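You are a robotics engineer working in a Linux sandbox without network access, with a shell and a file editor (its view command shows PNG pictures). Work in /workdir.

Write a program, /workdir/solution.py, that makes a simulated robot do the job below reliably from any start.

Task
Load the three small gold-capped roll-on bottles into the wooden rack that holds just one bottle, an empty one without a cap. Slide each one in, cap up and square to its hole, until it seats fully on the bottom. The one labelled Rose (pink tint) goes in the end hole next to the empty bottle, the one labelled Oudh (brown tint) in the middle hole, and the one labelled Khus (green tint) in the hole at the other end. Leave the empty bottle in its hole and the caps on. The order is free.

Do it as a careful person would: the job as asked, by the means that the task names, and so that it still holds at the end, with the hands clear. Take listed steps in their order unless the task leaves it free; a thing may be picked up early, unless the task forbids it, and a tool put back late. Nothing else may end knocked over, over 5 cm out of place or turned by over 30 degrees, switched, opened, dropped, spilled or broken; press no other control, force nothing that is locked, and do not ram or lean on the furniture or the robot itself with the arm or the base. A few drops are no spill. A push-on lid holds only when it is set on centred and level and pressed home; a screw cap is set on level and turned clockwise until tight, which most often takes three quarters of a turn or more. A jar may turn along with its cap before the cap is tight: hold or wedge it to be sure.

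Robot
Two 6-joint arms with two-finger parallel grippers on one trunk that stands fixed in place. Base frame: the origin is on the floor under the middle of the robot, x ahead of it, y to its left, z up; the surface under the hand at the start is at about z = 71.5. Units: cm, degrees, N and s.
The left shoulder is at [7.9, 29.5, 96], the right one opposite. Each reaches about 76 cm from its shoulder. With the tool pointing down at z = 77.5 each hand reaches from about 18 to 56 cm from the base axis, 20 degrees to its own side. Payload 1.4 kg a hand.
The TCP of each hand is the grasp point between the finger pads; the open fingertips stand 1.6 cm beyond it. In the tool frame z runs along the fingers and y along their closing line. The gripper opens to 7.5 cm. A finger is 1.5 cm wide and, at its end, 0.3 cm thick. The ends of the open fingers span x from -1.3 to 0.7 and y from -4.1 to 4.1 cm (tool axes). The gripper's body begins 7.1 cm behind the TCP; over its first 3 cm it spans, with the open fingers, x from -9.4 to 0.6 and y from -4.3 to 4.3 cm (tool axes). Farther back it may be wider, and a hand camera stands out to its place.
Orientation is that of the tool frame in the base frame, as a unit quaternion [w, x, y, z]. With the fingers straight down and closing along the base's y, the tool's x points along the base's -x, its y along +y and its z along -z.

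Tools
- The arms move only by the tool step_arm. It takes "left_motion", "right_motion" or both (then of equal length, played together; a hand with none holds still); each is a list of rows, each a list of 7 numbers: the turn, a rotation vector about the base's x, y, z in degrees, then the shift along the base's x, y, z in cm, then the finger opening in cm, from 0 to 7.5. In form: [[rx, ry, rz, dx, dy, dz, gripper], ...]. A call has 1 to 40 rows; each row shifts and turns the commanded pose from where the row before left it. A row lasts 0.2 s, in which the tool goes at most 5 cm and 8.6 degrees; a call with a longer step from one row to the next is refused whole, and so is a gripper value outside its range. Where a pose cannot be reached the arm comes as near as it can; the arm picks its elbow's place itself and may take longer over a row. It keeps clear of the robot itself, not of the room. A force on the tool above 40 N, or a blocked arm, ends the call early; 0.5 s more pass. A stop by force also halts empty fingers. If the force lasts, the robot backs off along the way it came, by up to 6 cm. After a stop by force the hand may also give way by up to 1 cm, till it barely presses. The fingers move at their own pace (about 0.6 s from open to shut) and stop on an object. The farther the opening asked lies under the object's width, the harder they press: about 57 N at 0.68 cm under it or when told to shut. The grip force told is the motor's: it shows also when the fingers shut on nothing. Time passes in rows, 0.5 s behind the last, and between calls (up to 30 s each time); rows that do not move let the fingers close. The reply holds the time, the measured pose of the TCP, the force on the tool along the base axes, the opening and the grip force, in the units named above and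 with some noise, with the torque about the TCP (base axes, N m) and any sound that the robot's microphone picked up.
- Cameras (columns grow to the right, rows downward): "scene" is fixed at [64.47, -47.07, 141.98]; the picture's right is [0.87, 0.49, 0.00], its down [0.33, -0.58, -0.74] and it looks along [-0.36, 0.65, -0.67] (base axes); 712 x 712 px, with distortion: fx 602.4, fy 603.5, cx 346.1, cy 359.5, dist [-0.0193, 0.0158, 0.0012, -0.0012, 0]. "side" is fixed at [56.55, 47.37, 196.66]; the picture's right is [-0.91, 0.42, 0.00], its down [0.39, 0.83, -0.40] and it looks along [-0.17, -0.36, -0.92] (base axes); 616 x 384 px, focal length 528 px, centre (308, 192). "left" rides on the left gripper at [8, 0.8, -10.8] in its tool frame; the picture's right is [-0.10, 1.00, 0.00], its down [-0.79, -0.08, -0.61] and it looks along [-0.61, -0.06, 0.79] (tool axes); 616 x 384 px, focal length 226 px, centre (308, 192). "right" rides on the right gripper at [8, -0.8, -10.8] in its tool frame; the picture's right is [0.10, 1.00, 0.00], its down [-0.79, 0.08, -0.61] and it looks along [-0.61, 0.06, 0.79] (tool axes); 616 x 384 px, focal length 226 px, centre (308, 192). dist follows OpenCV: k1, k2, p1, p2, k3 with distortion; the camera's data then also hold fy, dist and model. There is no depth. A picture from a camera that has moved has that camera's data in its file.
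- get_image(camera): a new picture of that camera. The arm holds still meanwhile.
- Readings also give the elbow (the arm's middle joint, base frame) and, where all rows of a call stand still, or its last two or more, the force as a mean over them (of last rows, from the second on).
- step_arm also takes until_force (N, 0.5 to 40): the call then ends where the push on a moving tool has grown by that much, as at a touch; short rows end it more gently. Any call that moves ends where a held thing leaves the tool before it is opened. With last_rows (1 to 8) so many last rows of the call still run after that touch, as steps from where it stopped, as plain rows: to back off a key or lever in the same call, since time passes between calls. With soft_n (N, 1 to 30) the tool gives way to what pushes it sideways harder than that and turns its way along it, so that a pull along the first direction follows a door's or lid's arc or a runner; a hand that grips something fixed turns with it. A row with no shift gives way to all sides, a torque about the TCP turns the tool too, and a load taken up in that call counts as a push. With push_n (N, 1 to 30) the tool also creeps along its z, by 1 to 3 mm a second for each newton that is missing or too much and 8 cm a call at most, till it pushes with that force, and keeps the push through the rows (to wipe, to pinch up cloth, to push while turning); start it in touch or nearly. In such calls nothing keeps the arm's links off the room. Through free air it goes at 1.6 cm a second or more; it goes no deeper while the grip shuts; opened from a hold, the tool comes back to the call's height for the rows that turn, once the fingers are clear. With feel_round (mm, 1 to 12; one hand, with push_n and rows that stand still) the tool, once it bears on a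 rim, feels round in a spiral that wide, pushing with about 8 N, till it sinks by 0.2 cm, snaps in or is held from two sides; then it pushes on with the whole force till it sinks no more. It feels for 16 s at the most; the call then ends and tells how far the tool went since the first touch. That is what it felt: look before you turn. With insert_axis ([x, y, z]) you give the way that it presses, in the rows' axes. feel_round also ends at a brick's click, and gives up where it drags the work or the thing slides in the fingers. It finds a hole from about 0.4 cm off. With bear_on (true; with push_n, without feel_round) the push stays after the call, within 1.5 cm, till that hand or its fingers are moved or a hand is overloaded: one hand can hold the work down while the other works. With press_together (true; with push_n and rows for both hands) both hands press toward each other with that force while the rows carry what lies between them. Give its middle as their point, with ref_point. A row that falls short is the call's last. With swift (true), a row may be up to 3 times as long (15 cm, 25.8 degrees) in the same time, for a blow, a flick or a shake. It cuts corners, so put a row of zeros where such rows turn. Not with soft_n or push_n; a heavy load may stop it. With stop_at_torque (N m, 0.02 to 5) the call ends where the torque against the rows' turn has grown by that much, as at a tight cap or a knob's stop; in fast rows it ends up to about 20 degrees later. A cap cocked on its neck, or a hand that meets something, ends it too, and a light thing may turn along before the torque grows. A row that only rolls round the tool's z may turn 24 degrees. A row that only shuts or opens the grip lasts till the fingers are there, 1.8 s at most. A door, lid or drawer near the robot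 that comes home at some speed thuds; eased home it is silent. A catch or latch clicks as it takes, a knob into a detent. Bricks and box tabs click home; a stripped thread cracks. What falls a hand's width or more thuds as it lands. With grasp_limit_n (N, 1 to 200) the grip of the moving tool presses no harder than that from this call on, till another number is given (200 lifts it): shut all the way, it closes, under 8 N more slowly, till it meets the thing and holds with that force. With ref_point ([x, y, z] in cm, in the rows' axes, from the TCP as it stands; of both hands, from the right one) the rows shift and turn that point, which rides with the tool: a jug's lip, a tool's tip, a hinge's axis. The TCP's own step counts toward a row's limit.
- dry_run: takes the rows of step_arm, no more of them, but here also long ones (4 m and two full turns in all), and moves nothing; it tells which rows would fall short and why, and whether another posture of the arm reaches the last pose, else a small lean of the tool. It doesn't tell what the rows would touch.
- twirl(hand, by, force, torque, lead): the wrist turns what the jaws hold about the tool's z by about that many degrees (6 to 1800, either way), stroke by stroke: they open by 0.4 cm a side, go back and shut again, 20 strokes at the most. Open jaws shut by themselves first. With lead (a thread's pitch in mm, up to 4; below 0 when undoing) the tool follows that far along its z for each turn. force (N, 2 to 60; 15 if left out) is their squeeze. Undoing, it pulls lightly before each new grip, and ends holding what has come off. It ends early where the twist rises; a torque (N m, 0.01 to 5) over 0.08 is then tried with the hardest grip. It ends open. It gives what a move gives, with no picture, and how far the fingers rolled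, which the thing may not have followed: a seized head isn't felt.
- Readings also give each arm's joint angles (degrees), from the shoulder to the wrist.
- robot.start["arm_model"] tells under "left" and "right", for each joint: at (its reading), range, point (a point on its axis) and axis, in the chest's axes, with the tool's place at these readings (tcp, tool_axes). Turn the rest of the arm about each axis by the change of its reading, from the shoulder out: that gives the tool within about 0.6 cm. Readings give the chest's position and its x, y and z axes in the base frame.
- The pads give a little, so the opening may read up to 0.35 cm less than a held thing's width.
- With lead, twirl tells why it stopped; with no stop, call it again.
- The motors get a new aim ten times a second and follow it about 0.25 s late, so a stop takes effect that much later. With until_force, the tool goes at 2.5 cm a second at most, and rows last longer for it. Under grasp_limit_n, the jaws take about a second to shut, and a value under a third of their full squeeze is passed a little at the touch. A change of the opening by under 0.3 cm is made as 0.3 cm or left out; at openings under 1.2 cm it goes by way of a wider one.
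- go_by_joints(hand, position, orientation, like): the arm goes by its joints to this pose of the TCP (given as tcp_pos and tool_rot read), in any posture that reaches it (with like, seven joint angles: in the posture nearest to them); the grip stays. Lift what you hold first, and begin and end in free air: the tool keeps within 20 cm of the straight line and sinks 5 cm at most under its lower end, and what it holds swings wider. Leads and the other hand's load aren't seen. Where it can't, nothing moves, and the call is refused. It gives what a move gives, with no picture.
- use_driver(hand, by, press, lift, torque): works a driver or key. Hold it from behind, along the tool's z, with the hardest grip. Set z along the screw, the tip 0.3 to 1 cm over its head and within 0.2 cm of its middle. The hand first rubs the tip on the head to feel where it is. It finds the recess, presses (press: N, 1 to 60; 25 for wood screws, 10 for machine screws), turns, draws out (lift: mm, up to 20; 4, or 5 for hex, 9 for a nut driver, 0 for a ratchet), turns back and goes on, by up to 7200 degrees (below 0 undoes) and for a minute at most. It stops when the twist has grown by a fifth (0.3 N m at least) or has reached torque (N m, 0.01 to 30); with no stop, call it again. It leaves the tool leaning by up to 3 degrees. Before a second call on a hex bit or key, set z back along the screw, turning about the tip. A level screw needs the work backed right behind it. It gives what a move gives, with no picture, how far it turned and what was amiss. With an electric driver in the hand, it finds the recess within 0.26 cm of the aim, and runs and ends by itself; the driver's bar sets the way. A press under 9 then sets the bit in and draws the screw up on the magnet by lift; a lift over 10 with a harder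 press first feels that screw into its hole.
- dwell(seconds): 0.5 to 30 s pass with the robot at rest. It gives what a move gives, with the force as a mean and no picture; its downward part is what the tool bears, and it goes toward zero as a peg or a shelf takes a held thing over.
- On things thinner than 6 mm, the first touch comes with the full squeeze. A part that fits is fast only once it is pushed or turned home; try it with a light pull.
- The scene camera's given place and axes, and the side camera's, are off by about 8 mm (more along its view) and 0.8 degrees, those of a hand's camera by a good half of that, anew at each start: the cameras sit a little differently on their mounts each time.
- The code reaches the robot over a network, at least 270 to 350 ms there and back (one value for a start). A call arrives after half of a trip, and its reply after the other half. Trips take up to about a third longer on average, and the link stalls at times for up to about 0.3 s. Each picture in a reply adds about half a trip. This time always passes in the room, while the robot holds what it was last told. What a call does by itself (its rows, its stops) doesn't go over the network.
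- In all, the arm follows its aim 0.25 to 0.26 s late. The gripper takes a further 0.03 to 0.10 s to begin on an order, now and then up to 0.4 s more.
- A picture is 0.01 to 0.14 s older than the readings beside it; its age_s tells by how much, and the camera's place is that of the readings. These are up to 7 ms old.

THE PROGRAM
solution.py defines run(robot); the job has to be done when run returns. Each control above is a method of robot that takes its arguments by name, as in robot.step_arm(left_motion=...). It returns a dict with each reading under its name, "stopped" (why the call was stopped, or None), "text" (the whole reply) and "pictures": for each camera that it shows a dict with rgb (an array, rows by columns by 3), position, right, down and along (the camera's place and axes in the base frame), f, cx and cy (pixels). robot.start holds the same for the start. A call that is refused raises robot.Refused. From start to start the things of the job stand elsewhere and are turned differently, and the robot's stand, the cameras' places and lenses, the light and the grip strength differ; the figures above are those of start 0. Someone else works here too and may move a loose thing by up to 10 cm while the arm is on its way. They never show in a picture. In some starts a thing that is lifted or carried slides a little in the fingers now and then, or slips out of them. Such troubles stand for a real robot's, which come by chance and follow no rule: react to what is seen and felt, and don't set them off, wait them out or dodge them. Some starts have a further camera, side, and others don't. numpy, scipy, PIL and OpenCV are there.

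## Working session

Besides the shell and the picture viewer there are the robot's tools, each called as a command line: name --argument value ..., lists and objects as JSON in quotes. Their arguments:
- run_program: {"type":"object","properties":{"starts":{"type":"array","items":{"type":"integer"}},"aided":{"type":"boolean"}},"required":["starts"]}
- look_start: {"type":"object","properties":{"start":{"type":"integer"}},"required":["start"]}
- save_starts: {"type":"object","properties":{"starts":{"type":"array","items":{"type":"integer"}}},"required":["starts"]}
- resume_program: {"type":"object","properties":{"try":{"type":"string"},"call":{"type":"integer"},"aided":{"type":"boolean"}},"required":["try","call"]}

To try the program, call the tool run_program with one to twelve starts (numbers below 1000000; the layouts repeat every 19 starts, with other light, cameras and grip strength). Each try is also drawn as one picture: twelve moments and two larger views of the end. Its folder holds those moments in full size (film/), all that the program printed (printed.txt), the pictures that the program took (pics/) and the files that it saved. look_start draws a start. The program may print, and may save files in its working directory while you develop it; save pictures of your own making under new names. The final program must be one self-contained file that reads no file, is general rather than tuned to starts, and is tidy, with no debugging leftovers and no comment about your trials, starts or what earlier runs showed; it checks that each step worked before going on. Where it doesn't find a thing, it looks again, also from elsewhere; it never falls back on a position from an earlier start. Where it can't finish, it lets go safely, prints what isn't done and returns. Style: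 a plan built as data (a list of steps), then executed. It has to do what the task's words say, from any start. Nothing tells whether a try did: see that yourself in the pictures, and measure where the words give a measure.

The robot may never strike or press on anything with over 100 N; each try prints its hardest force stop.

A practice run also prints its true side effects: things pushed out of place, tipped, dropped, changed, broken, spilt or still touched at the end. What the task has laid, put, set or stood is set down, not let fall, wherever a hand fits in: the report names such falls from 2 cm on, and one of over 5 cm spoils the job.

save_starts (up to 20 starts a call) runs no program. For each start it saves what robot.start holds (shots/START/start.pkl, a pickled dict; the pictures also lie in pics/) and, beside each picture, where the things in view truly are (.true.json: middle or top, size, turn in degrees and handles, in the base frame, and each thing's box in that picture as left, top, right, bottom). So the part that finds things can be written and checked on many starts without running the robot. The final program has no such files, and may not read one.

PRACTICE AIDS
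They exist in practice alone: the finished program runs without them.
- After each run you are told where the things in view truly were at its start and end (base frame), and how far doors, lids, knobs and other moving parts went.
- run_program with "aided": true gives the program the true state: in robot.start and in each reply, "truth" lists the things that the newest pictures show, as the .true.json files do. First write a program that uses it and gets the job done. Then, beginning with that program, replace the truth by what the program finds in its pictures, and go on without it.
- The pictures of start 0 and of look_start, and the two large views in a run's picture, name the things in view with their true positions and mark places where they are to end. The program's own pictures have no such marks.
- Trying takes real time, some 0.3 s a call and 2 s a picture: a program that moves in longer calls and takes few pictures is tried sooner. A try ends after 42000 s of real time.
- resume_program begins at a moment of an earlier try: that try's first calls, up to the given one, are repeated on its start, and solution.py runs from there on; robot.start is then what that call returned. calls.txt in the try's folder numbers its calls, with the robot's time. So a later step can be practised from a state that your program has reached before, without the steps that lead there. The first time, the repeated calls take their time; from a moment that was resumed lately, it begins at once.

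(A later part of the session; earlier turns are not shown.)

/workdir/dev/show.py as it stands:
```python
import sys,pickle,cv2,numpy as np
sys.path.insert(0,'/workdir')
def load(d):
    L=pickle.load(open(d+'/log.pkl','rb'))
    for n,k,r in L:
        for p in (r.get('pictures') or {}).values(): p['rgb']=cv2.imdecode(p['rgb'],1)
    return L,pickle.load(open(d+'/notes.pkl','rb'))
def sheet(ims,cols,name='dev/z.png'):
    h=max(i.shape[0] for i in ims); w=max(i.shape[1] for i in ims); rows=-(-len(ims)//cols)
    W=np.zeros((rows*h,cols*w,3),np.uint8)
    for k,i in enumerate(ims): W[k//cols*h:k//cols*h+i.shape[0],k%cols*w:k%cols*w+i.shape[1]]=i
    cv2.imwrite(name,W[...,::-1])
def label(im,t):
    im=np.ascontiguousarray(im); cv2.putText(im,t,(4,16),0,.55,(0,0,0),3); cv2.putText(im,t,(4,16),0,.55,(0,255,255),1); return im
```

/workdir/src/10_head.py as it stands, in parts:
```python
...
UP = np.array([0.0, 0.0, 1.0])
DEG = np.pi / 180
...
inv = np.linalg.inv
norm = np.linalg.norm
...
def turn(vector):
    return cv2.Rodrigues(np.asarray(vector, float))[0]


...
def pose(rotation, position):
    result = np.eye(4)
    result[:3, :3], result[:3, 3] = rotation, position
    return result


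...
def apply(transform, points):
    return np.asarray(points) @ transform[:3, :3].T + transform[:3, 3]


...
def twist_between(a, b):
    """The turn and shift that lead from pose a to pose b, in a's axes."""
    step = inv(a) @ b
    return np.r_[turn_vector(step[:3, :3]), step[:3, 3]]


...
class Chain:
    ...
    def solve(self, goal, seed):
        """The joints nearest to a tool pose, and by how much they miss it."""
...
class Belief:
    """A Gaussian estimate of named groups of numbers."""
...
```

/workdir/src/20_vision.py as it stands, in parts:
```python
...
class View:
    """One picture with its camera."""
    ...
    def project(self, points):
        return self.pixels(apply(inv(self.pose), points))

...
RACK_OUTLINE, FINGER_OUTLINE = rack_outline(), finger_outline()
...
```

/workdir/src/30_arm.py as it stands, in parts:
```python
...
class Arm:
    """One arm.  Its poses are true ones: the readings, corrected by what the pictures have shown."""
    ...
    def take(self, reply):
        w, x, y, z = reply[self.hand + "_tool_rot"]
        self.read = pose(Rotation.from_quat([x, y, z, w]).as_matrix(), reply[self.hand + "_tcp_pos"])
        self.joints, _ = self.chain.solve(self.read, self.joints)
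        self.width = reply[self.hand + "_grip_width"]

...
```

```bash
cd /workdir && cat > dev/a8.py <<'EOF'
import sys; sys.path.insert(0,'dev')
from show import *
exec(open('src/10_head.py').read())
np.set_printoptions(precision=2,suppress=True,linewidth=200)
for s in (0,12,7,1):
    L,N=load('runs/004_start%d'%s)
    print('== start',s,len(L))
    for i,tag,k in N:
        if tag=='settle':
            print('   settle',k['what'],' | '.join('%.2f %.2f %.2f'%tuple(e[:3])+' a%.1f'%np.linalg.norm(e[3:]) for e in k['errs']))
        elif tag=='fingers': print(i,tag,k['agree'])
        else:
            d=twist_between(k['pre'],k['eye'])
            tip=np.array([0,0,14.])
            print(i,tag,k['ok'],'cam shift',k['eye'][:3,3]-k['pre'][:3,3],'rot',d[:3]/DEG,'tip',apply(k['eye'],tip)-apply(k['pre'],tip),'q',k['joints']/DEG)
EOF
python3 dev/a8.py; cat runs/004_start7/printed.txt | tail -20; ls runs/004_start7
```

```text
== start 0 91
3 cal True cam shift [ 0.51 -0.81 -0.18] rot [-1.52 -0.56  3.75] tip [ 0.53 -1.1   0.09] q [ 48.04  14.87 105.3   49.58  90.05  -0.29]
3 fingers 0.9482758620689655
5 cal True cam shift [-0.28  0.04 -0.04] rot [-0.14 -0.03  0.27] tip [-0.27  0.02 -0.01] q [ 47.41  17.6  108.75  38.    96.38  26.34]
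5 fingers 1.0
7 cal True cam shift [ 0.06  0.03 -0.04] rot [-0.31  0.06  0.32] tip [ 0.08 -0.01  0.03] q [ 44.58  17.37 108.48  38.22  79.07 -23.3 ]
9 cal True cam shift [ 0.07  0.33 -0.01] rot [-0.06  0.17  0.14] tip [0.1  0.36 0.01] q [ 45.94  17.79 120.84   8.68  87.91   2.16]
11 far0 True cam shift [-0.12  0.15 -0.15] rot [ 0.25 -0.11  0.03] tip [-0.16  0.15 -0.21] q [ 22.91  26.07 111.62  15.32  82.01  -8.85]
13 above0 True cam shift [-0.06  0.29 -0.18] rot [ 0.26  0.09 -0.15] tip [-0.06  0.33 -0.23] q [24.46 36.9  98.3  17.6  82.68 -7.2 ]
   settle pick -0.20 -0.02 -0.06 a0.1 | 0.01 -0.03 -0.10 a0.7
16 at0 True cam shift [-0.1   0.05 -0.07] rot [ 0.11 -0.04 -0.02] tip [-0.11  0.05 -0.1 ] q [24.96 40.18 99.85 12.11 83.33 -7.21]
18 hover0 True cam shift [ 0.08 -0.13  0.11] rot [-0.37  0.09 -0.14] tip [ 0.11 -0.14  0.19] q [57.96 31.9  98.53 23.3  99.18 22.17]
   settle hole 0.05 0.29 -0.21 a0.4 | -0.04 0.07 -0.29 a0.3 | -0.06 -0.00 -0.23 a0.2 | 0.01 0.06 -0.20 a0.4
   settle hole -0.03 -0.18 0.11 a0.4 | -0.06 0.13 -0.04 a0.4 | -0.06 0.06 -0.12 a0.3 | 0.06 -0.03 0.02 a0.4 | 0.08 -0.12 0.18 a0.6 | 0.15 -0.17 0.13 a0.8
   settle hole 0.06 0.16 -0.14 a0.2 | -0.15 0.21 -0.23 a0.5 | -0.02 0.09 -0.21 a0.5 | 0.01 -0.07 -0.13 a0.5 | 0.03 -0.01 -0.15 a0.8
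35 low0 True cam shift [-0.13 -0.09  0.01] rot [ 0.03 -0.21  0.17] tip [-0.17 -0.13  0.  ] q [ 57.48  34.62 100.62  18.58  98.44  21.11]
37 far2 True cam shift [-0.11  0.03 -0.1 ] rot [ 0.29 -0.14  0.04] tip [-0.14  0.02 -0.17] q [ 10.12  28.29 107.86  16.84  81.66  -9.3 ]
39 above2 False cam shift [0. 0. 0.] rot [ 0. -0. -0.] tip [0. 0. 0.] q [12.04 39.66 93.55 19.34 82.3  -8.16]
   settle pick -0.33 0.06 -0.32 a0.4 | -0.06 0.07 -0.41 a0.3 | 0.21 -0.08 -0.08 a0.9 | 0.02 0.00 0.03 a0.3
44 at2 False cam shift [0. 0. 0.] rot [-0.  0. -0.] tip [0. 0. 0.] q [12.05 42.37 95.57 14.41 82.37 -8.07]
46 hover2 True cam shift [ 0.07 -0.    0.05] rot [-0.13  0.27 -0.16] tip [0.11 0.05 0.08] q [ 49.04  30.25 101.67  22.37 100.14  24.09]
   settle hole -0.05 -0.06 -0.16 a0.2 | -0.05 -0.06 -0.16 a0.2 | -0.02 -0.02 -0.17 a0.2
   settle hole -0.05 0.08 -0.35 a0.3 | 0.04 -0.02 -0.12 a0.3
   settle hole 0.19 -0.00 -0.13 a0.3 | 0.09 0.05 -0.28 a0.1 | 0.05 0.05 -0.36 a0.1 | -0.10 -0.02 0.07 a0.5 | 0.12 0.00 0.23 a0.9 | -0.16 0.04 -0.14 a0.6
59 low2 True cam shift [-0.11 -0.05  0.02] rot [-0.02 -0.14  0.07] tip [-0.12 -0.08  0.02] q [ 48.87  32.94 103.29  17.75 100.12  24.16]
61 far4 False cam shift [0. 0. 0.] rot [-0.  0. -0.] tip [0. 0. 0.] q [ 3.64 44.31 80.69 27.65 82.09 -8.36]
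63 above4 False cam shift [0. 0. 0.] rot [-0.  0.  0.] tip [0. 0. 0.] q [ 5.21 57.95 59.79 34.3  82.76 -7.48]
   settle pick -0.05 0.15 0.02 a0.3 | -0.09 0.05 -0.03 a0.3 | -0.05 0.01 -0.04 a0.1
67 at4 False cam shift [0. 0. 0.] rot [-0.  0.  0.] tip [0. 0. 0.] q [ 5.06 59.87 62.64 30.08 82.45 -7.41]
69 hover4 True cam shift [0.02 0.14 0.06] rot [ 0.03  0.23 -0.05] tip [0.04 0.2  0.05] q [ 39.68  30.7  100.77  23.34  99.28  22.59]
   settle hole -0.51 0.31 -0.25 a0.9 | -0.30 0.18 -0.28 a0.5 | -0.18 0.10 -0.28 a0.4 | 0.23 -0.15 0.23 a0.9 | 0.14 -0.12 0.40 a0.9 | -0.10 0.14 -0.19 a0.5
   settle hole 0.16 -0.05 0.08 a0.5 | 0.01 0.08 -0.05 a0.3 | 0.02 0.10 -0.07 a0.4 | -0.00 0.09 -0.08 a0.4 | -0.10 -0.01 -0.14 a0.9 | 0.01 -0.02 0.28 a0.6
   settle hole -0.24 0.00 -0.05 a0.3 | 0.05 -0.08 -0.05 a0.5 | 0.03 -0.06 -0.08 a0.6 | -0.06 0.05 -0.13 a0.5 | -0.04 -0.03 -0.13 a0.8
89 low4 True cam shift [-0.02  0.03 -0.02] rot [0.02 0.07 0.05] tip [-0.01  0.04 -0.02] q [ 39.99  33.23 102.98  17.65 100.    23.44]
== start 12 100
3 cal True cam shift [ 0.48  0.2  -0.14] rot [ 2.11 -0.85  0.62] tip [ 0.17  0.47 -0.51] q [64.22 30.3  83.55 56.44 90.02 -0.28]
3 fingers 0.896551724137931
5 cal True cam shift [-0.12 -0.12  0.24] rot [ 0.36  0.21 -0.09] tip [-0.12 -0.04  0.16] q [65.98 30.2  88.   41.58 98.51 26.2 ]
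5 fingers 1.0
7 cal True cam shift [-0.13 -0.05  0.03] rot [ 0.19 -0.24  0.17] tip [-0.18 -0.02 -0.01] q [ 63.65  30.55  87.72  41.62  81.48 -23.35]
9 cal True cam shift [ 0.09  0.25 -0.01] rot [-0.12 -0.11  0.05] tip [0.07 0.23 0.02] q [ 64.48  30.46 100.12  12.18  89.47   1.06]
11 far0 True cam shift [-0.05 -0.28  0.15] rot [-0.28 -0.16  0.04] tip [-0.07 -0.33  0.21] q [ 43.74  29.27 104.4   15.03  84.23  -7.88]
13 above0 True cam shift [0.14 0.07 0.04] rot [-0.2   0.18 -0.05] tip [0.18 0.07 0.09] q [45.03 40.71 90.72 17.41 85.11 -6.85]
   settle pick -0.11 -0.11 0.04 a0.3 | -0.06 0.06 -0.05 a0.2 | 0.04 0.04 -0.12 a0.6
17 at0 True cam shift [ 0.01 -0.02  0.06] rot [-0.08 -0.03  0.02] tip [ 0.   -0.03  0.07] q [45.19 43.74 92.02 12.98 85.71 -6.73]
19 hover0 True cam shift [-0.06  0.1  -0.2 ] rot [ 0.34 -0.1   0.23] tip [-0.09  0.12 -0.28] q [73.31 52.61 61.37 35.79 99.29 17.69]
   settle hole 0.03 -0.04 -0.09 a0.1
   settle hole 0.00 -0.08 0.04 a0.1 | -0.12 0.46 -0.28 a1.1 | -0.02 0.07 -0.21 a0.3 | -0.03 0.10 -0.35 a0.2 | -0.11 0.14 -0.33 a0.3 | 0.02 0.01 -0.17 a0.2
   settle hole 0.13 -0.40 0.35 a0.8 | -0.11 0.20 -0.38 a0.6 | 0.08 0.26 -0.21 a0.6 | -0.01 -0.14 0.00 a0.4 | -0.14 -0.04 0.16 a0.5 | 0.06 -0.01 0.17 a0.5
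33 low0 True cam shift [-0.05  0.04 -0.14] rot [ 0.21 -0.04  0.06] tip [-0.06  0.06 -0.19] q [72.98 53.12 65.18 30.96 99.09 17.53]
35 far2 True cam shift [ 0.1  -0.29  0.21] rot [-0.58 -0.18  0.06] tip [ 0.1  -0.37  0.34] q [ 31.07  25.52 110.09  12.74  83.55  -9.61]
37 above2 True cam shift [0.11 0.02 0.04] rot [-0.15  0.17 -0.01] tip [0.15 0.03 0.07] q [32.44 36.88 97.5  14.42 84.36 -8.74]
   settle pick -0.00 -0.20 0.13 a0.4 | -0.03 0.12 -0.13 a0.7 | 0.04 -0.03 -0.14 a0.6
41 at2 True cam shift [ 0.02 -0.02  0.04] rot [-0.08  0.01 -0.01] tip [ 0.03 -0.03  0.06] q [32.78 40.   99.18  9.67 84.84 -8.32]
43 hover2 True cam shift [ 0.06  0.19 -0.18] rot [0.46 0.16 0.2 ] tip [ 0.07  0.25 -0.28] q [ 66.52  45.47  74.72  30.07 101.11  20.92]
   settle hole 0.14 -0.19 0.14 a0.3 | -0.05 0.30 -0.29 a0.6 | -0.14 0.25 -0.11 a0.8 | 0.10 -0.20 0.07 a0.5 | -0.08 0.26 -0.06 a0.9 | 0.10 -0.16 0.22 a0.4
   settle hole 0.07 -0.38 0.39 a0.5 | 0.14 -0.34 0.40 a0.5 | 0.06 -0.15 0.05 a0.4 | 0.03 0.01 -0.16 a0.4
   settle hole 0.16 -0.08 0.10 a0.4 | -0.04 0.26 -0.24 a0.5 | 0.01 0.04 -0.25 a0.3 | 0.03 -0.07 -0.25 a0.5 | -0.12 0.15 -0.04 a0.5 | 0.21 -0.33 0.28 a1.1
62 low2 True cam shift [-0.06  0.08 -0.13] rot [ 0.3  -0.02  0.13] tip [-0.08  0.1  -0.2 ] q [ 66.14  46.57  77.31  25.89 100.22  21.18]
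64 far4 False cam shift [0. 0. 0.] rot [ 0. -0.  0.] tip [0. 0. 0.] q [ 21.28  36.47  92.4   20.16  83.43 -10.05]
66 above4 False cam shift [0. 0. 0.] rot [-0. -0. -0.] tip [0. 0. 0.] q [22.88 48.66 76.04 24.08 83.98 -8.83]
   settle pick -0.13 0.07 -0.17 a0.1 | -0.03 -0.09 -0.25 a0.3 | 0.05 0.05 -0.22 a0.5 | 0.03 0.02 -0.22 a0.3 | -0.02 -0.06 -0.24 a0.2 | 0.01 0.03 -0.24 a0.5
74 at4 False cam shift [0. 0. 0.] rot [ 0. -0. -0.] tip [0. 0. 0.] q [22.86 51.19 78.23 19.2  84.12 -9.07]
76 hover4 True cam shift [0.1  0.05 0.01] rot [-0.01  0.14 -0.06] tip [0.12 0.07 0.01] q [ 59.25  41.07  82.29  27.42 101.64  22.74]
   settle hole 0.01 0.10 0.01 a0.1 | -0.07 0.21 -0.33 a0.7 | -0.13 0.21 -0.28 a0.9 | 0.27 -0.43 0.70 a1.0 | 0.03 -0.14 0.18 a0.4 | -0.12 0.21 -0.44 a1.1
   settle hole -0.18 -0.11 0.11 a0.3 | -0.21 0.15 -0.19 a0.5 | -0.19 0.05 -0.25 a0.5 | 0.13 0.08 -0.02 a0.7 | 0.08 -0.16 0.16 a0.7 | -0.12 0.17 0.11 a0.5
   settle hole -0.01 0.22 -0.04 a0.3 | -0.02 0.26 -0.18 a0.4 | -0.03 0.06 -0.18 a0.3 | 0.07 -0.14 -0.02 a0.6 | 0.07 -0.18 0.05 a0.7 | 0.03 -0.14 0.06 a0.6
98 low4 True cam shift [-0.08 -0.01 -0.05] rot [ 0.11 -0.15  0.07] tip [-0.11 -0.03 -0.07] q [ 58.86  42.59  84.78  23.03 101.32  22.76]
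== start 7 42
3 cal True cam shift [0.79 1.81 1.25] rot [ 0.18  2.14 -0.84] tip [1.15 2.19 1.23] q [42.44 30.29 83.54 55.76 90.08 -0.22]
3 fingers 0.9827586206896551
5 cal True cam shift [ 0.03  0.17 -0.1 ] rot [ 0.13 -0.33 -0.07] tip [-0.02  0.1  -0.13] q [46.29 31.39 87.88 43.06 97.55 25.59]
5 fingers 0.9827586206896551
7 cal True cam shift [-0.03 -0.04  0.05] rot [ 0.2  -0.4   0.08] tip [-0.13 -0.05  0.01] q [ 44.52  31.25  87.11  43.61  80.89 -23.14]
9 cal True cam shift [ 0.08  0.26 -0.06] rot [ 0.01 -0.33 -0.06] tip [ 0.02  0.2  -0.06] q [45.18 34.31 94.58 16.07 88.69  1.25]
11 far0 True cam shift [ 0.2  -0.13  0.49] rot [-0.49 -0.28 -0.03] tip [ 0.19 -0.22  0.6 ] q [26.9  47.11 74.52 28.72 84.42 -7.13]
13 above0 True cam shift [0.23 0.   0.09] rot [-0.51  0.13  0.11] tip [ 0.28 -0.01  0.21] q [27.89 61.97 51.54 36.82 85.2  -6.18]
   settle pick 0.40 -0.05 0.39 a1.5 | -0.57 0.28 -0.83 a1.1 | -0.20 0.02 -0.41 a0.4 | -0.04 0.08 -0.16 a0.7 | 0.05 -0.08 -0.10 a0.3 | -0.37 0.16 -0.24 a0.8
21 at0 True cam shift [ 0.03  0.   -0.01] rot [ 0.02  0.02 -0.02] tip [ 0.03  0.01 -0.01] q [28.22 63.94 53.85 31.58 85.66 -5.94]
23 hover0 False cam shift [0. 0. 0.] rot [-0.  0. -0.] tip [0. 0. 0.] q [54.77 51.87 63.98 36.25 98.16 17.27]
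   settle hole 0.21 0.11 0.13 a0.3 | -0.07 0.01 -0.10 a0.4 | 0.09 0.12 -0.09 a0.6 | -0.02 -0.06 -0.22 a0.8 | -0.06 -0.03 -0.26 a0.7 | 0.03 -0.01 -0.17 a0.5
   settle hole -0.16 -0.13 0.03 a0.3 | -0.17 -0.12 -0.00 a0.3 | -0.04 -0.02 -0.06 a0.3
   settle hole 0.00 -0.02 -0.03 a0.2
34 low0 False cam shift [0. 0. 0.] rot [-0.  0. -0.] tip [0. 0. 0.] q [54.53 53.05 67.52 31.42 98.41 17.3 ]
36 far2 True cam shift [ 0.14 -0.19  0.31] rot [-0.65  0.11 -0.09] tip [ 0.2  -0.2   0.46] q [16.69 50.83 68.55 32.19 84.1  -7.66]
38 above2 False cam shift [0. 0. 0.] rot [ 0.  0. -0.] tip [0. 0. 0.] q [17.88 67.73 40.37 42.72 85.06 -6.99]
   settle pick -0.10 -0.08 0.05 a0.2 | 0.05 -0.02 -0.17 a0.5
41 at2 False cam shift [0. 0. 0.] rot [ 0. -0. -0.] tip [0. 0. 0.] q [18.05 69.53 44.06 37.7  85.31 -7.09]
== start 1 42
3 cal True cam shift [1.14 1.48 0.33] rot [0.41 1.07 0.49] tip [1.34 1.66 0.26] q [57.06 30.21 83.76 56.39 90.03  0.13]
3 fingers 0.9655172413793104
5 cal True cam shift [ 0.21  0.22 -0.25] rot [ 0.23 -0.56  0.09] tip [ 0.11  0.13 -0.3 ] q [60.09 32.91 86.25 42.7  97.75 26.33]
5 fingers 0.9827586206896551
7 cal True cam shift [-0.    0.03  0.03] rot [ 0.03 -0.45  0.29] tip [-0.11  0.03  0.02] q [ 58.51  32.47  85.96  43.38  81.36 -21.75]
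9 cal True cam shift [ 0.1   0.31 -0.4 ] rot [ 0.19 -0.49  0.19] tip [-0.01  0.27 -0.45] q [59.51 44.9  76.48 23.07 89.66  2.94]
11 far0 True cam shift [0.24 0.02 0.37] rot [-0.77 -0.26  0.08] tip [ 0.21 -0.07  0.55] q [41.81 47.35 76.76 19.47 84.95 -4.14]
13 above0 True cam shift [ 0.21  0.21 -0.05] rot [-0.08 -0.13 -0.04] tip [ 0.19  0.19 -0.03] q [43.13 62.2  53.76 27.65 85.52 -3.02]
   settle pick 0.04 -0.05 -0.06 a0.3 | -0.15 0.04 -0.17 a0.3 | -0.06 0.02 -0.23 a0.1 | 0.08 -0.07 -0.12 a0.4 | -0.18 0.12 -0.32 a0.3 | -0.17 0.11 -0.29 a0.4
21 at0 True cam shift [ 0.02  0.13 -0.16] rot [ 0.06 -0.11 -0.2 ] tip [-0.    0.12 -0.18] q [43.43 64.44 55.58 24.23 85.96 -2.98]
23 hover0 False cam shift [0. 0. 0.] rot [ 0.  0. -0.] tip [0. 0. 0.] q [ 68.84  72.58  26.29  45.71 100.6   17.73]
   settle hole -0.03 0.10 -0.05 a0.3 | 1.09 -2.14 0.62 a5.2 | -0.67 1.26 -3.84 a3.5 | 0.30 -0.03 0.29 a0.7 | 0.35 -0.72 1.59 a2.4 | -0.05 0.01 0.44 a0.5
   settle hole -0.13 0.36 -0.63 a1.0 | -0.20 0.09 -0.35 a0.5 | 0.37 -0.69 0.54 a1.7 | 0.02 -0.08 1.10 a0.7 | 0.30 -0.66 1.77 a2.0 | -0.06 -0.05 0.05 a0.2
   settle hole -0.00 -0.01 -0.11 a0.2
39 low0 False cam shift [0. 0. 0.] rot [0. 0. 0.] tip [0. 0. 0.] q [ 68.27  86.44   3.84  55.08 100.37  17.31]
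41 far2 False cam shift [0. 0. 0.] rot [ 0.  0. -0.] tip [0. 0. 0.] q [ 31.89 118.     2.    88.    85.17  -7.08]
  File "solution.py", line 600, in run
    _run(p)
    ~~~~^^^
  File "solution.py", line 575, in run
    A.move(shifted(G,11*UP),shifted(H,5*UP),H); see_rack(tag='hover%d'%hole)
    ~~~~~~^^^^^^^^^^^^^^^^^^^^^^^^^^^^^^^^^^^^
  File "solution.py", line 478, in move
    return self.send(aims, **options)
           ~~~~~~~~~^^^^^^^^^^^^^^^^^
  File "solution.py", line 452, in send
    reply = self.robot.step_arm(**{self.hand + "_motion": np.array(rows).tolist()}, **options)
  File "solution.py", line 589, in call
    r = getattr(s._r, name)(**k); s.log.append((name, k, r))
           ~~~~~~~~~~~~^^
Refused: row 7 steps farther than a row can; nothing moved
calls.txt
film
film.png
log.pkl
notes.pkl
pics
printed.txt
solution.py
```

View /workdir/runs/004_start7/film.png

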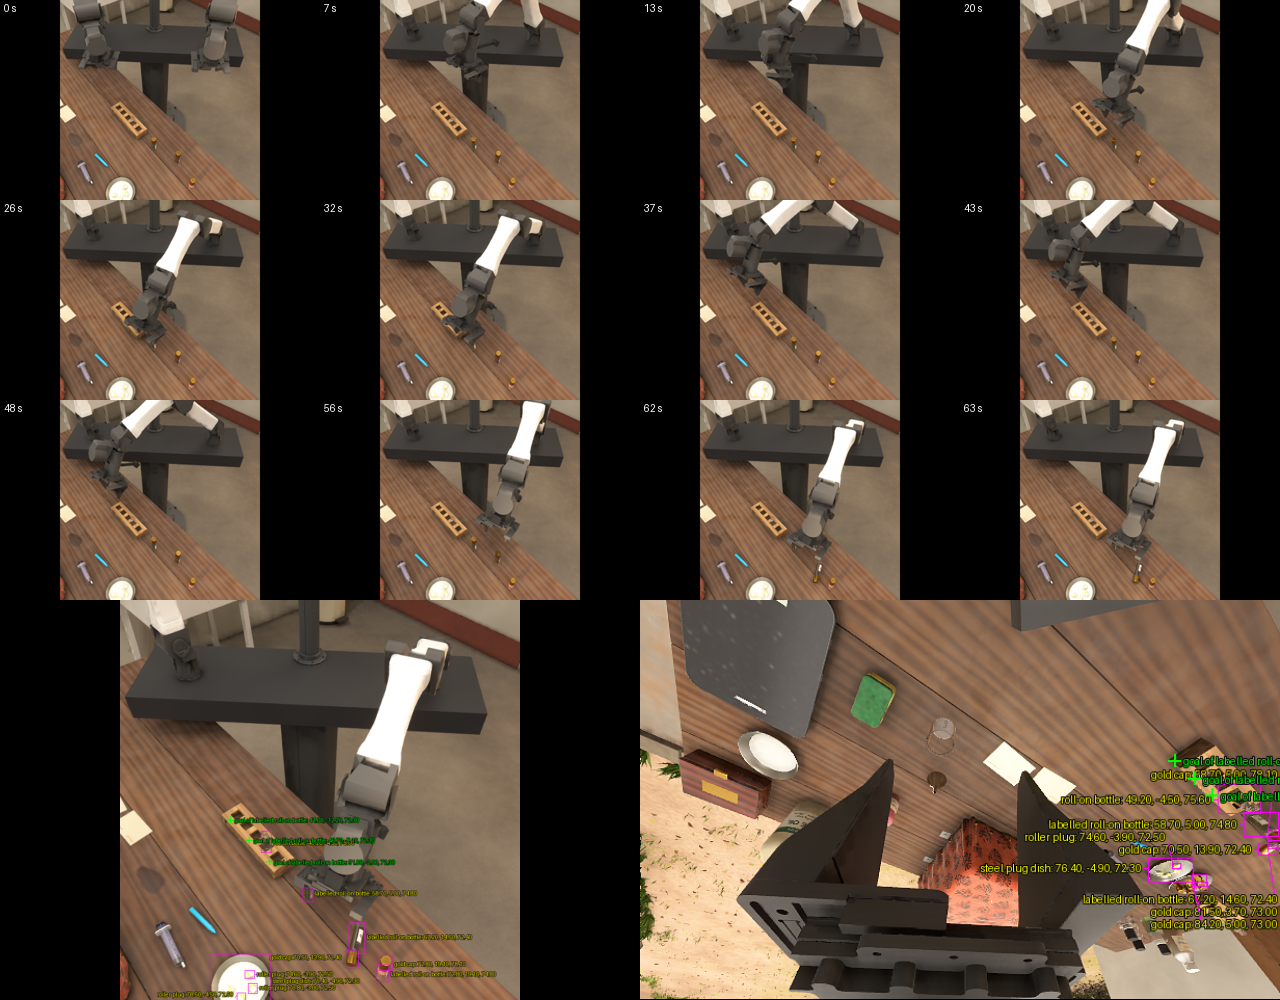

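```bash
cd /workdir && cat > dev/a9.py <<'EOF'
import sys; sys.path.insert(0,'dev')
from show import *
L,N=load(sys.argv[1])
ims=[]
for i in map(int,sys.argv[2:]):
    for c,p in L[i][2]['pictures'].items(): ims.append(label(p['rgb'],'%d %s'%(i,c)))
sheet(ims,3 if len(ims)>4 else 2)
EOF
python3 dev/a9.py runs/004_start7 13 21 23 36 38 41; python3 - <<'EOF'
import sys; sys.path.insert(0,'/workdir/dev')
from show import *
L,N=load('/workdir/runs/004_start7')
for i in range(34,42):
    n,k,r=L[i]
    if n=='step_arm': print(i,len(k['left_motion']),r['left_tcp_pos'],r['left_joint angles'],r['left_grip_width'],r['stopped'],r['left_contact_force']); print(np.round(k['left_motion'],2))
    if 'truth' in r: print([(t['name'][:8],t['centre']) for t in r['truth'] if 'labelled' in t['name']])
EOF
```

```text
[('labelled', [72.8, 19.1, 74.8]), ('labelled', [63.6, 14.1, 74.8]), ('labelled', [58.7, 5.0, 74.8])]
35 21 [57.76, 13.31, 82.68] [16.7, 50.9, 0.0, 68.4, 32.2, 84.2, -7.7] 7.49 None [-1.4, 0.6, 1.8]
[[-1.13 -0.81  0.    0.15 -0.21  4.11  7.5 ]
 [-0.   -0.    0.   -0.02  0.03  2.37  7.5 ]
 [-0.   -0.    0.   -0.02  0.03  2.37  7.5 ]
 [-0.25 -0.22  0.88  1.47  1.9  -0.28  7.5 ]
 [-0.01 -0.01  0.64  1.35  1.94  0.    7.5 ]
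 [-0.01 -0.01  0.64  1.35  1.94  0.    7.5 ]
 [-0.01 -0.01  0.64  1.35  1.94  0.    7.5 ]
 [-0.01 -0.01  0.64  1.35  1.94  0.01  7.5 ]
 [-0.01 -0.01  0.64  1.35  1.94  0.01  7.5 ]
 [-0.01 -0.01  0.64  1.35  1.94  0.01  7.5 ]
 [ 0.48  0.73  0.64  1.42  1.89 -0.81  7.5 ]
 [ 0.49  0.89  0.64  1.05  2.12 -0.3   7.5 ]
 [-0.06  0.02  0.64  1.35  1.92  0.01  7.5 ]
 [-0.06  0.02  0.64  1.35  1.92  0.    7.5 ]
 [-0.06  0.01  0.64  1.35  1.93  0.    7.5 ]
 [-0.06  0.01  0.64  1.35  1.93  0.    7.5 ]
 [-0.06  0.01  0.64  1.35  1.93 -0.    7.5 ]
 [-0.09 -0.29 -0.    0.04 -0.01 -2.28  7.5 ]
 [ 0.    0.   -0.   -0.05  0.01 -2.    7.5 ]
 [ 0.    0.   -0.   -0.02  0.01 -1.33  7.5 ]
 [ 0.    0.   -0.   -0.03  0.01 -0.66  7.5 ]]
[('labelled', [72.8, 19.1, 74.8]), ('labelled', [63.6, 14.1, 74.8]), ('labelled', [58.7, 5.0, 74.8])]
[('labelled', [72.8, 19.1, 74.8]), ('labelled', [63.6, 14.1, 74.8]), ('labelled', [58.7, 5.0, 74.8])]
37 5 [62.37, 10.87, 80.96] [17.9, 67.9, 0.0, 40.2, 42.8, 85.1, -7.0] 7.49 None [-9.8, 3.4, 1.7]
[[ 0.39  0.61  0.39  0.89 -0.65 -0.31  7.5 ]
 [ 0.11  0.05 -0.08  1.05 -0.61 -0.66  7.5 ]
 [ 0.11  0.05 -0.08  1.05 -0.61 -0.66  7.5 ]
 [ 0.07  0.04 -0.05  0.74 -0.42 -0.43  7.5 ]
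 [ 0.04  0.02 -0.03  0.32 -0.19 -0.23  7.5 ]]
[('labelled', [72.8, 19.1, 74.8]), ('labelled', [64.3, 13.9, 74.9]), ('labelled', [58.7, 5.0, 74.8])]
[('labelled', [72.8, 19.1, 74.8]), ('labelled', [64.3, 13.9, 74.9]), ('labelled', [58.7, 5.0, 74.8])]
39 6 [62.03, 10.75, 77.98] [18.1, 69.4, 0.0, 43.9, 38.2, 85.1, -6.8] 7.49 None [1.6, 0.2, 2.9]
[[-0.66 -1.06 -0.15  0.31 -0.2  -0.    7.5 ]
 [-0.05  0.13 -0.05 -0.05 -0.02 -0.61  7.5 ]
 [-0.02  0.12 -0.03 -0.05 -0.01 -0.61  7.5 ]
 [-0.01  0.12 -0.03 -0.05 -0.01 -0.61  7.5 ]
 [-0.01  0.08 -0.02 -0.03 -0.01 -0.41  7.5 ]
 [-0.    0.04 -0.01 -0.02 -0.   -0.2   7.5 ]]
[('labelled', [72.8, 19.1, 74.8]), ('labelled', [67.2, 14.7, 72.4]), ('labelled', [58.7, 5.0, 74.8])]
40 2 [62.18, 10.8, 77.76] [18.1, 69.7, 0.0, 43.6, 37.9, 85.4, -7.1] 7.49 None [3.6, 0.0, 0.0]
[[ 0.54 -0.31 -0.02  0.1   0.15  0.    7.5 ]
 [ 0.54 -0.31 -0.01  0.1   0.15  0.01  7.5 ]]
[('labelled', [72.8, 19.1, 74.8]), ('labelled', [67.2, 14.6, 72.4]), ('labelled', [58.7, 5.0, 74.8])]
[('labelled', [72.8, 19.1, 74.8]), ('labelled', [67.2, 14.6, 72.4]), ('labelled', [58.7, 5.0, 74.8])]
```

View /workdir/dev/z.png

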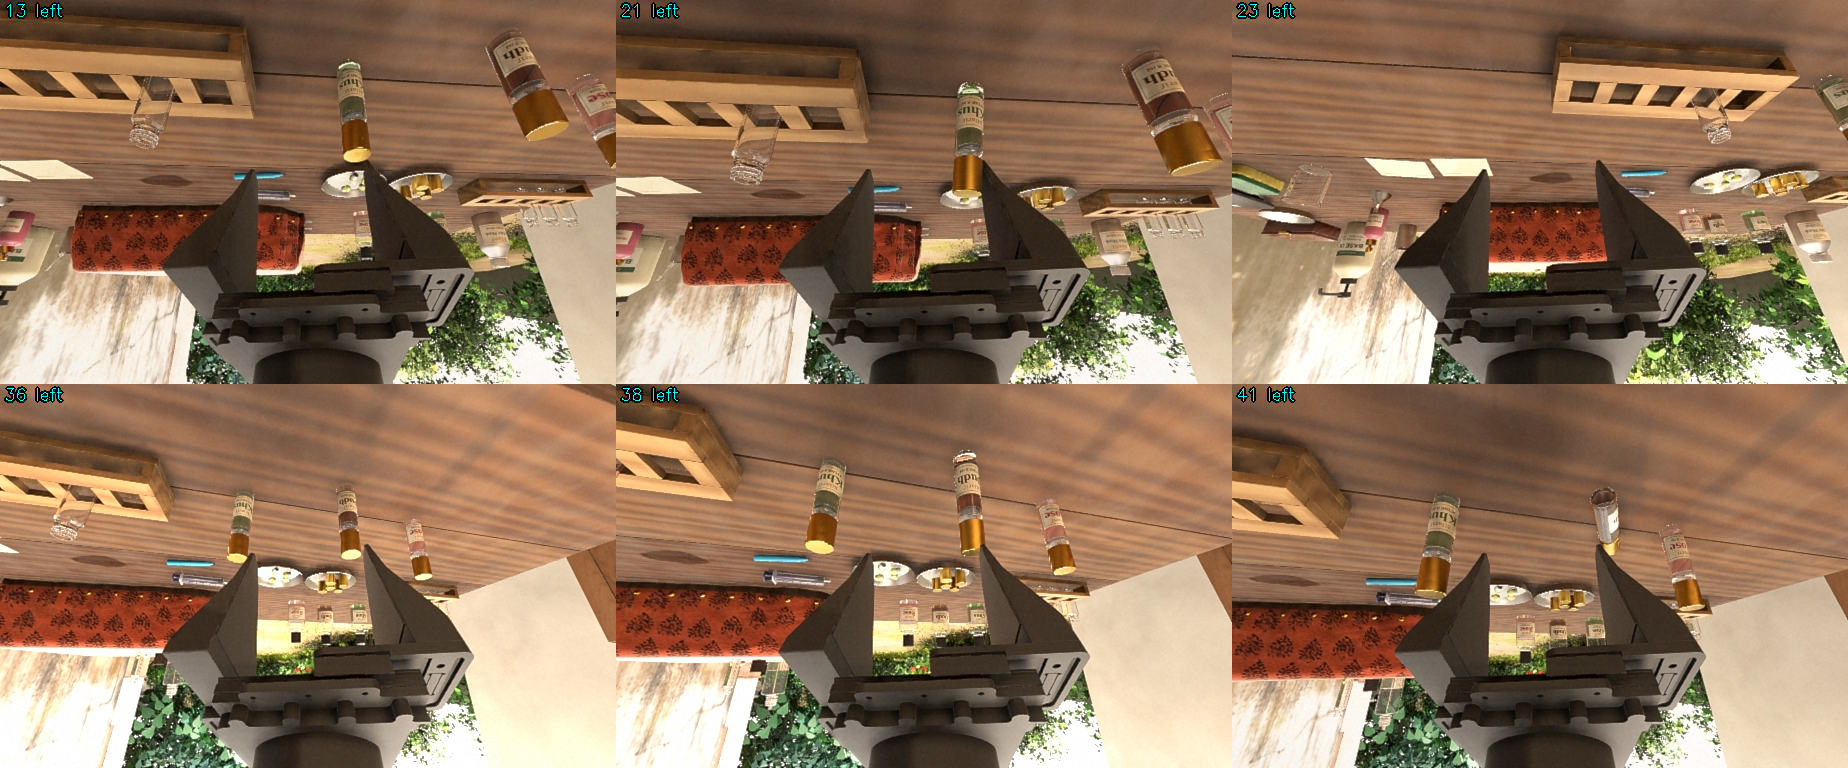

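```bash
cd /workdir && cat > dev/a10.py <<'EOF'
import sys; sys.path.insert(0,'dev')
from show import *
import glob
exec(''.join(open(f).read() for f in sorted(glob.glob('src/[123]*.py'))))
ims=[]
for s in (7,1):
    L,N=load('runs/004_start%d'%s)
    rk=[t for t in L[0][2]['truth'] if t['name']=='sales rack'][0]
    R=pose(turn(45*DEG*UP),[*rk['centre'][:2],74.6])
    for i,tag,k in [n for n in N if n[1]=='cal'][:3]:
        p=L[i][2]['pictures']['left']; v=View(p); im=p['rgb'].copy()
        for e,c in((k['pre'],(255,0,0)),(k['eye'],(0,255,0))):
            v.pose=e
            for x,y in v.project(apply(R,RACK_OUTLINE.points)): cv2.circle(im,(int(x),int(y)),0,c,-1)
        ims.append(label(im,'%d %d'%(s,i)))
sheet(ims,3)
EOF
python3 dev/a10.py
```

```text
(no output)
```

View /workdir/dev/z.png

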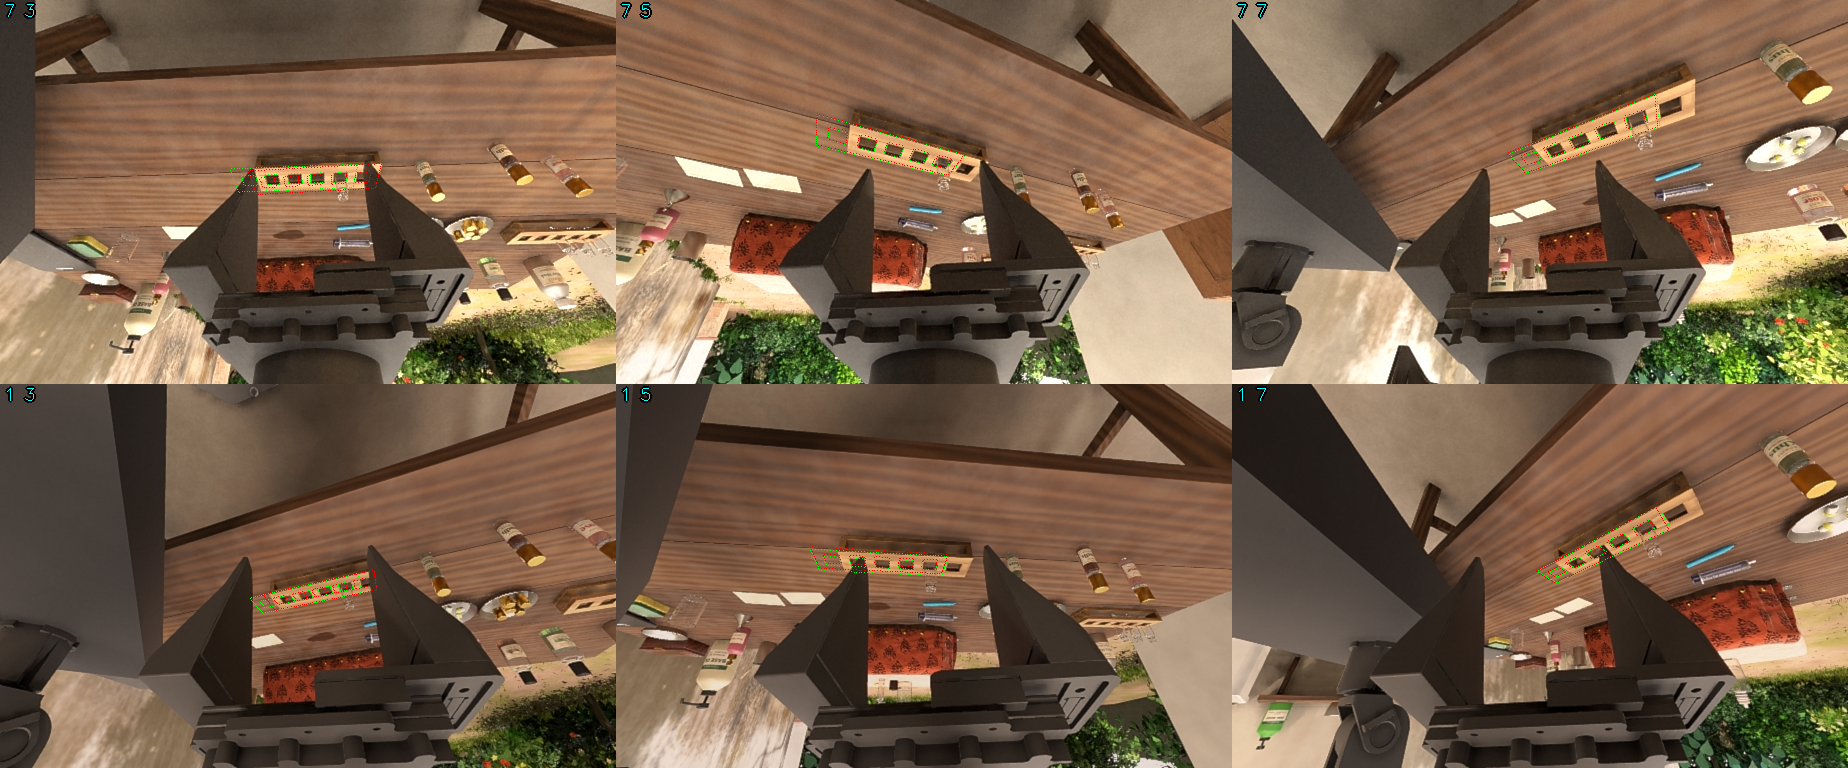

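```bash
cd /workdir && cat > dev/a11.py <<'EOF'
import sys; sys.path.insert(0,'dev')
from show import *
import glob
exec(''.join(open(f).read() for f in sorted(glob.glob('src/[123]*.py'))))
np.set_printoptions(precision=2,suppress=True,linewidth=200)
def track(L,hand='left'):
    class R: start=L[0][2]
    A=Arm(R,hand,Belief()); aim=A.read; qa=A.joints; out=[]
    for i,(n,k,r) in enumerate(L):
        if n=='step_arm' and hand+'_motion' in k:
            q0=A.joints; qas=[qa]
            for row in k[hand+'_motion']:
                aim=pose(turn(np.array(row[:3])*DEG)@aim[:3,:3],aim[:3,3]+row[3:6]); qa=A.chain.solve(aim,qa)[0]; qas.append(qa)
            A.take(r); out.append(dict(i=i,q0=q0/DEG,q1=A.joints/DEG,aims=np.array(qas)/DEG,rep=np.delete(r[hand+'_joint angles'],2),t=r['t']))
        elif n=='get_image' and out and hand in r['pictures']:
            q=A.chain.solve(View(r['pictures'][hand]).pose@inv(A.camera),A.joints)[0]
            out[-1]['qp']=q/DEG
    return out
def plot(series,name='dev/z.png',lim=(2,1.5),size=420,cols=3):
    ims=[]
    for title,groups in series:
        im=np.full((size,size,3),255,np.uint8)
        for g in np.arange(-4,4.1,.5):
            cv2.line(im,(int(size/2*(1+g/lim[0])),0),(int(size/2*(1+g/lim[0])),size),(0,0,0) if g==0 else (215,215,215))
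            cv2.line(im,(0,int(size/2*(1+g/lim[1]))),(size,int(size/2*(1+g/lim[1]))),(0,0,0) if g==0 else (215,215,215))
        for (x,y),c in zip(groups,[(255,0,0),(0,140,0),(0,0,255),(200,120,0),(160,0,160)]):
            for a,b in zip(x,y): cv2.circle(im,(int(size/2*(1+np.clip(a/lim[0],-.99,.99))),int(size/2*(1-np.clip(b/lim[1],-.99,.99)))),2,c,-1)
        ims.append(label(im,title))
    sheet(ims,cols,name)
if __name__=='__main__':
    T={s:track(load('runs/004_start%d'%s)[0]) for s in (0,12,7)}
    for o in T[0][:30]:
        if 'qp' in o: print(o['i'],'creep',o['qp']-o['q1'],'lag',o['aims'][-1]-o['q1'],'rep',o['rep']-o['q1'])
    S=[]
    for j in range(6):
        G=[]
        for s in T:
            O=[o for o in T[s] if len(o['aims'])==3]
            G.append(([o['aims'][-1][j]-o['q0'][j] for o in O],[o['q1'][j]-o['q0'][j] for o in O]))
        S.append(('j%d move vs aim-q0'%(j+1),G))
    plot(S)
EOF
python3 dev/a11.py; python3 -c "
import pickle;s=pickle.load(open('/workdir/shots/0/start.pkl','rb'));print(s['arm_model']['left'])"
```

```text
2 creep [ 0.02 -0.12  0.23 -0.18  0.05 -0.06] lag [ 0.31  0.96 -1.   -0.18  0.21 -0.12] rep [ 0.08 -0.08  0.13 -0.06  0.11  0.03]
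4 creep [ 0.03 -0.15  0.31 -0.26  0.03  0.1 ] lag [-0.14 -0.11  0.81 -0.9   0.53  0.47] rep [ 0.02 -0.14  0.16 -0.16  0.05  0.06]
6 creep [-0.2  -0.08  0.21 -0.24 -0.04 -0.07] lag [-0.2   0.57 -0.57  0.07 -0.23 -0.22] rep [ 0.02 -0.05  0.03 -0.15 -0.01  0.03]
8 creep [ 0.01  0.04  0.13 -0.23  0.09  0.06] lag [ 0.47  0.64  0.18 -0.48  0.42  0.27] rep [ 0.06  0.05 -0.01 -0.01  0.18  0.1 ]
10 creep [ 0.01 -0.01  0.17 -0.24  0.04 -0.01] lag [-0.14  0.53  0.29 -0.32 -0.37 -0.07] rep [ 0.1   0.02  0.05 -0.06  0.02  0.04]
12 creep [-0.02 -0.02  0.16 -0.21  0.08  0.1 ] lag [ 0.25  0.9  -0.77  0.17  0.31  0.5 ] rep [ 0.03 -0.02  0.06 -0.01  0.1   0.1 ]
15 creep [-0.01 -0.01  0.09 -0.15  0.02  0.02] lag [ 0.1   0.58 -0.05 -0.39  0.06 -0.1 ] rep [ 0.03  0.01  0.04 -0.06 -0.    0.02]
17 creep [ 0.09 -0.07  0.24 -0.22  0.04 -0.04] lag [ 0.32  0.84  0.11 -0.25  0.16  0.1 ] rep [ 0.03 -0.07  0.11 -0.02 -0.04 -0.01]
34 creep [ 0.   -0.01  0.17 -0.3   0.03 -0.04] lag [ 0.02 -1.12  0.16 -0.46  0.26  0.16] rep [ 0.02 -0.03  0.06 -0.08 -0.02  0.05]
36 creep [-0.05  0.12  0.03 -0.19 -0.05  0.06] lag [-0.07  1.01 -0.16 -0.11 -0.33 -0.06] rep [ 0.03  0.03 -0.03  0.07 -0.01  0.06]
38 creep [-0.02 -0.    0.12 -0.16 -0.05 -0.08] lag [ 0.26  0.73 -0.53  0.07  0.13  0.14] rep [-0.05 -0.07  0.07  0.   -0.05 -0.12]
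{'at': [14.54, 11.44, 0.0, 97.28, 71.93, 90.47, 14.75], 'range': [[-148.0, 173.0], [-88.0, 118.0], [0.0, 0.0], [2.0, 175.0], [-88.0, 88.0], [2.0, 178.0], [-118.0, 118.0]], 'point': [[6.0, 30.0, -4.09], [7.94, 29.5, 0.0], [7.94, 29.5, 0.0], [13.01, 28.18, 25.88], [37.33, 21.87, 23.69], [41.07, 20.9, 16.25], [37.22, 21.93, 12.76]], 'axis': [[0.0, 0.0, -1.0], [0.2511, 0.968, 0.0], [0.0, 0.0, 0.0], [0.2511, 0.968, 0.0], [0.2511, 0.968, 0.0], [0.9679, -0.2511, -0.0115], [0.0091, -0.0107, 0.9999]], 'slides': [False, False, False, False, False, False, False], 'tcp': [32.7, 22.06, -0.3], 'tool_axes': [[-1.0, -0.0037, 0.009], [-0.0036, 0.9999, 0.0108], [-0.0091, 0.0107, -0.9999]]}
```

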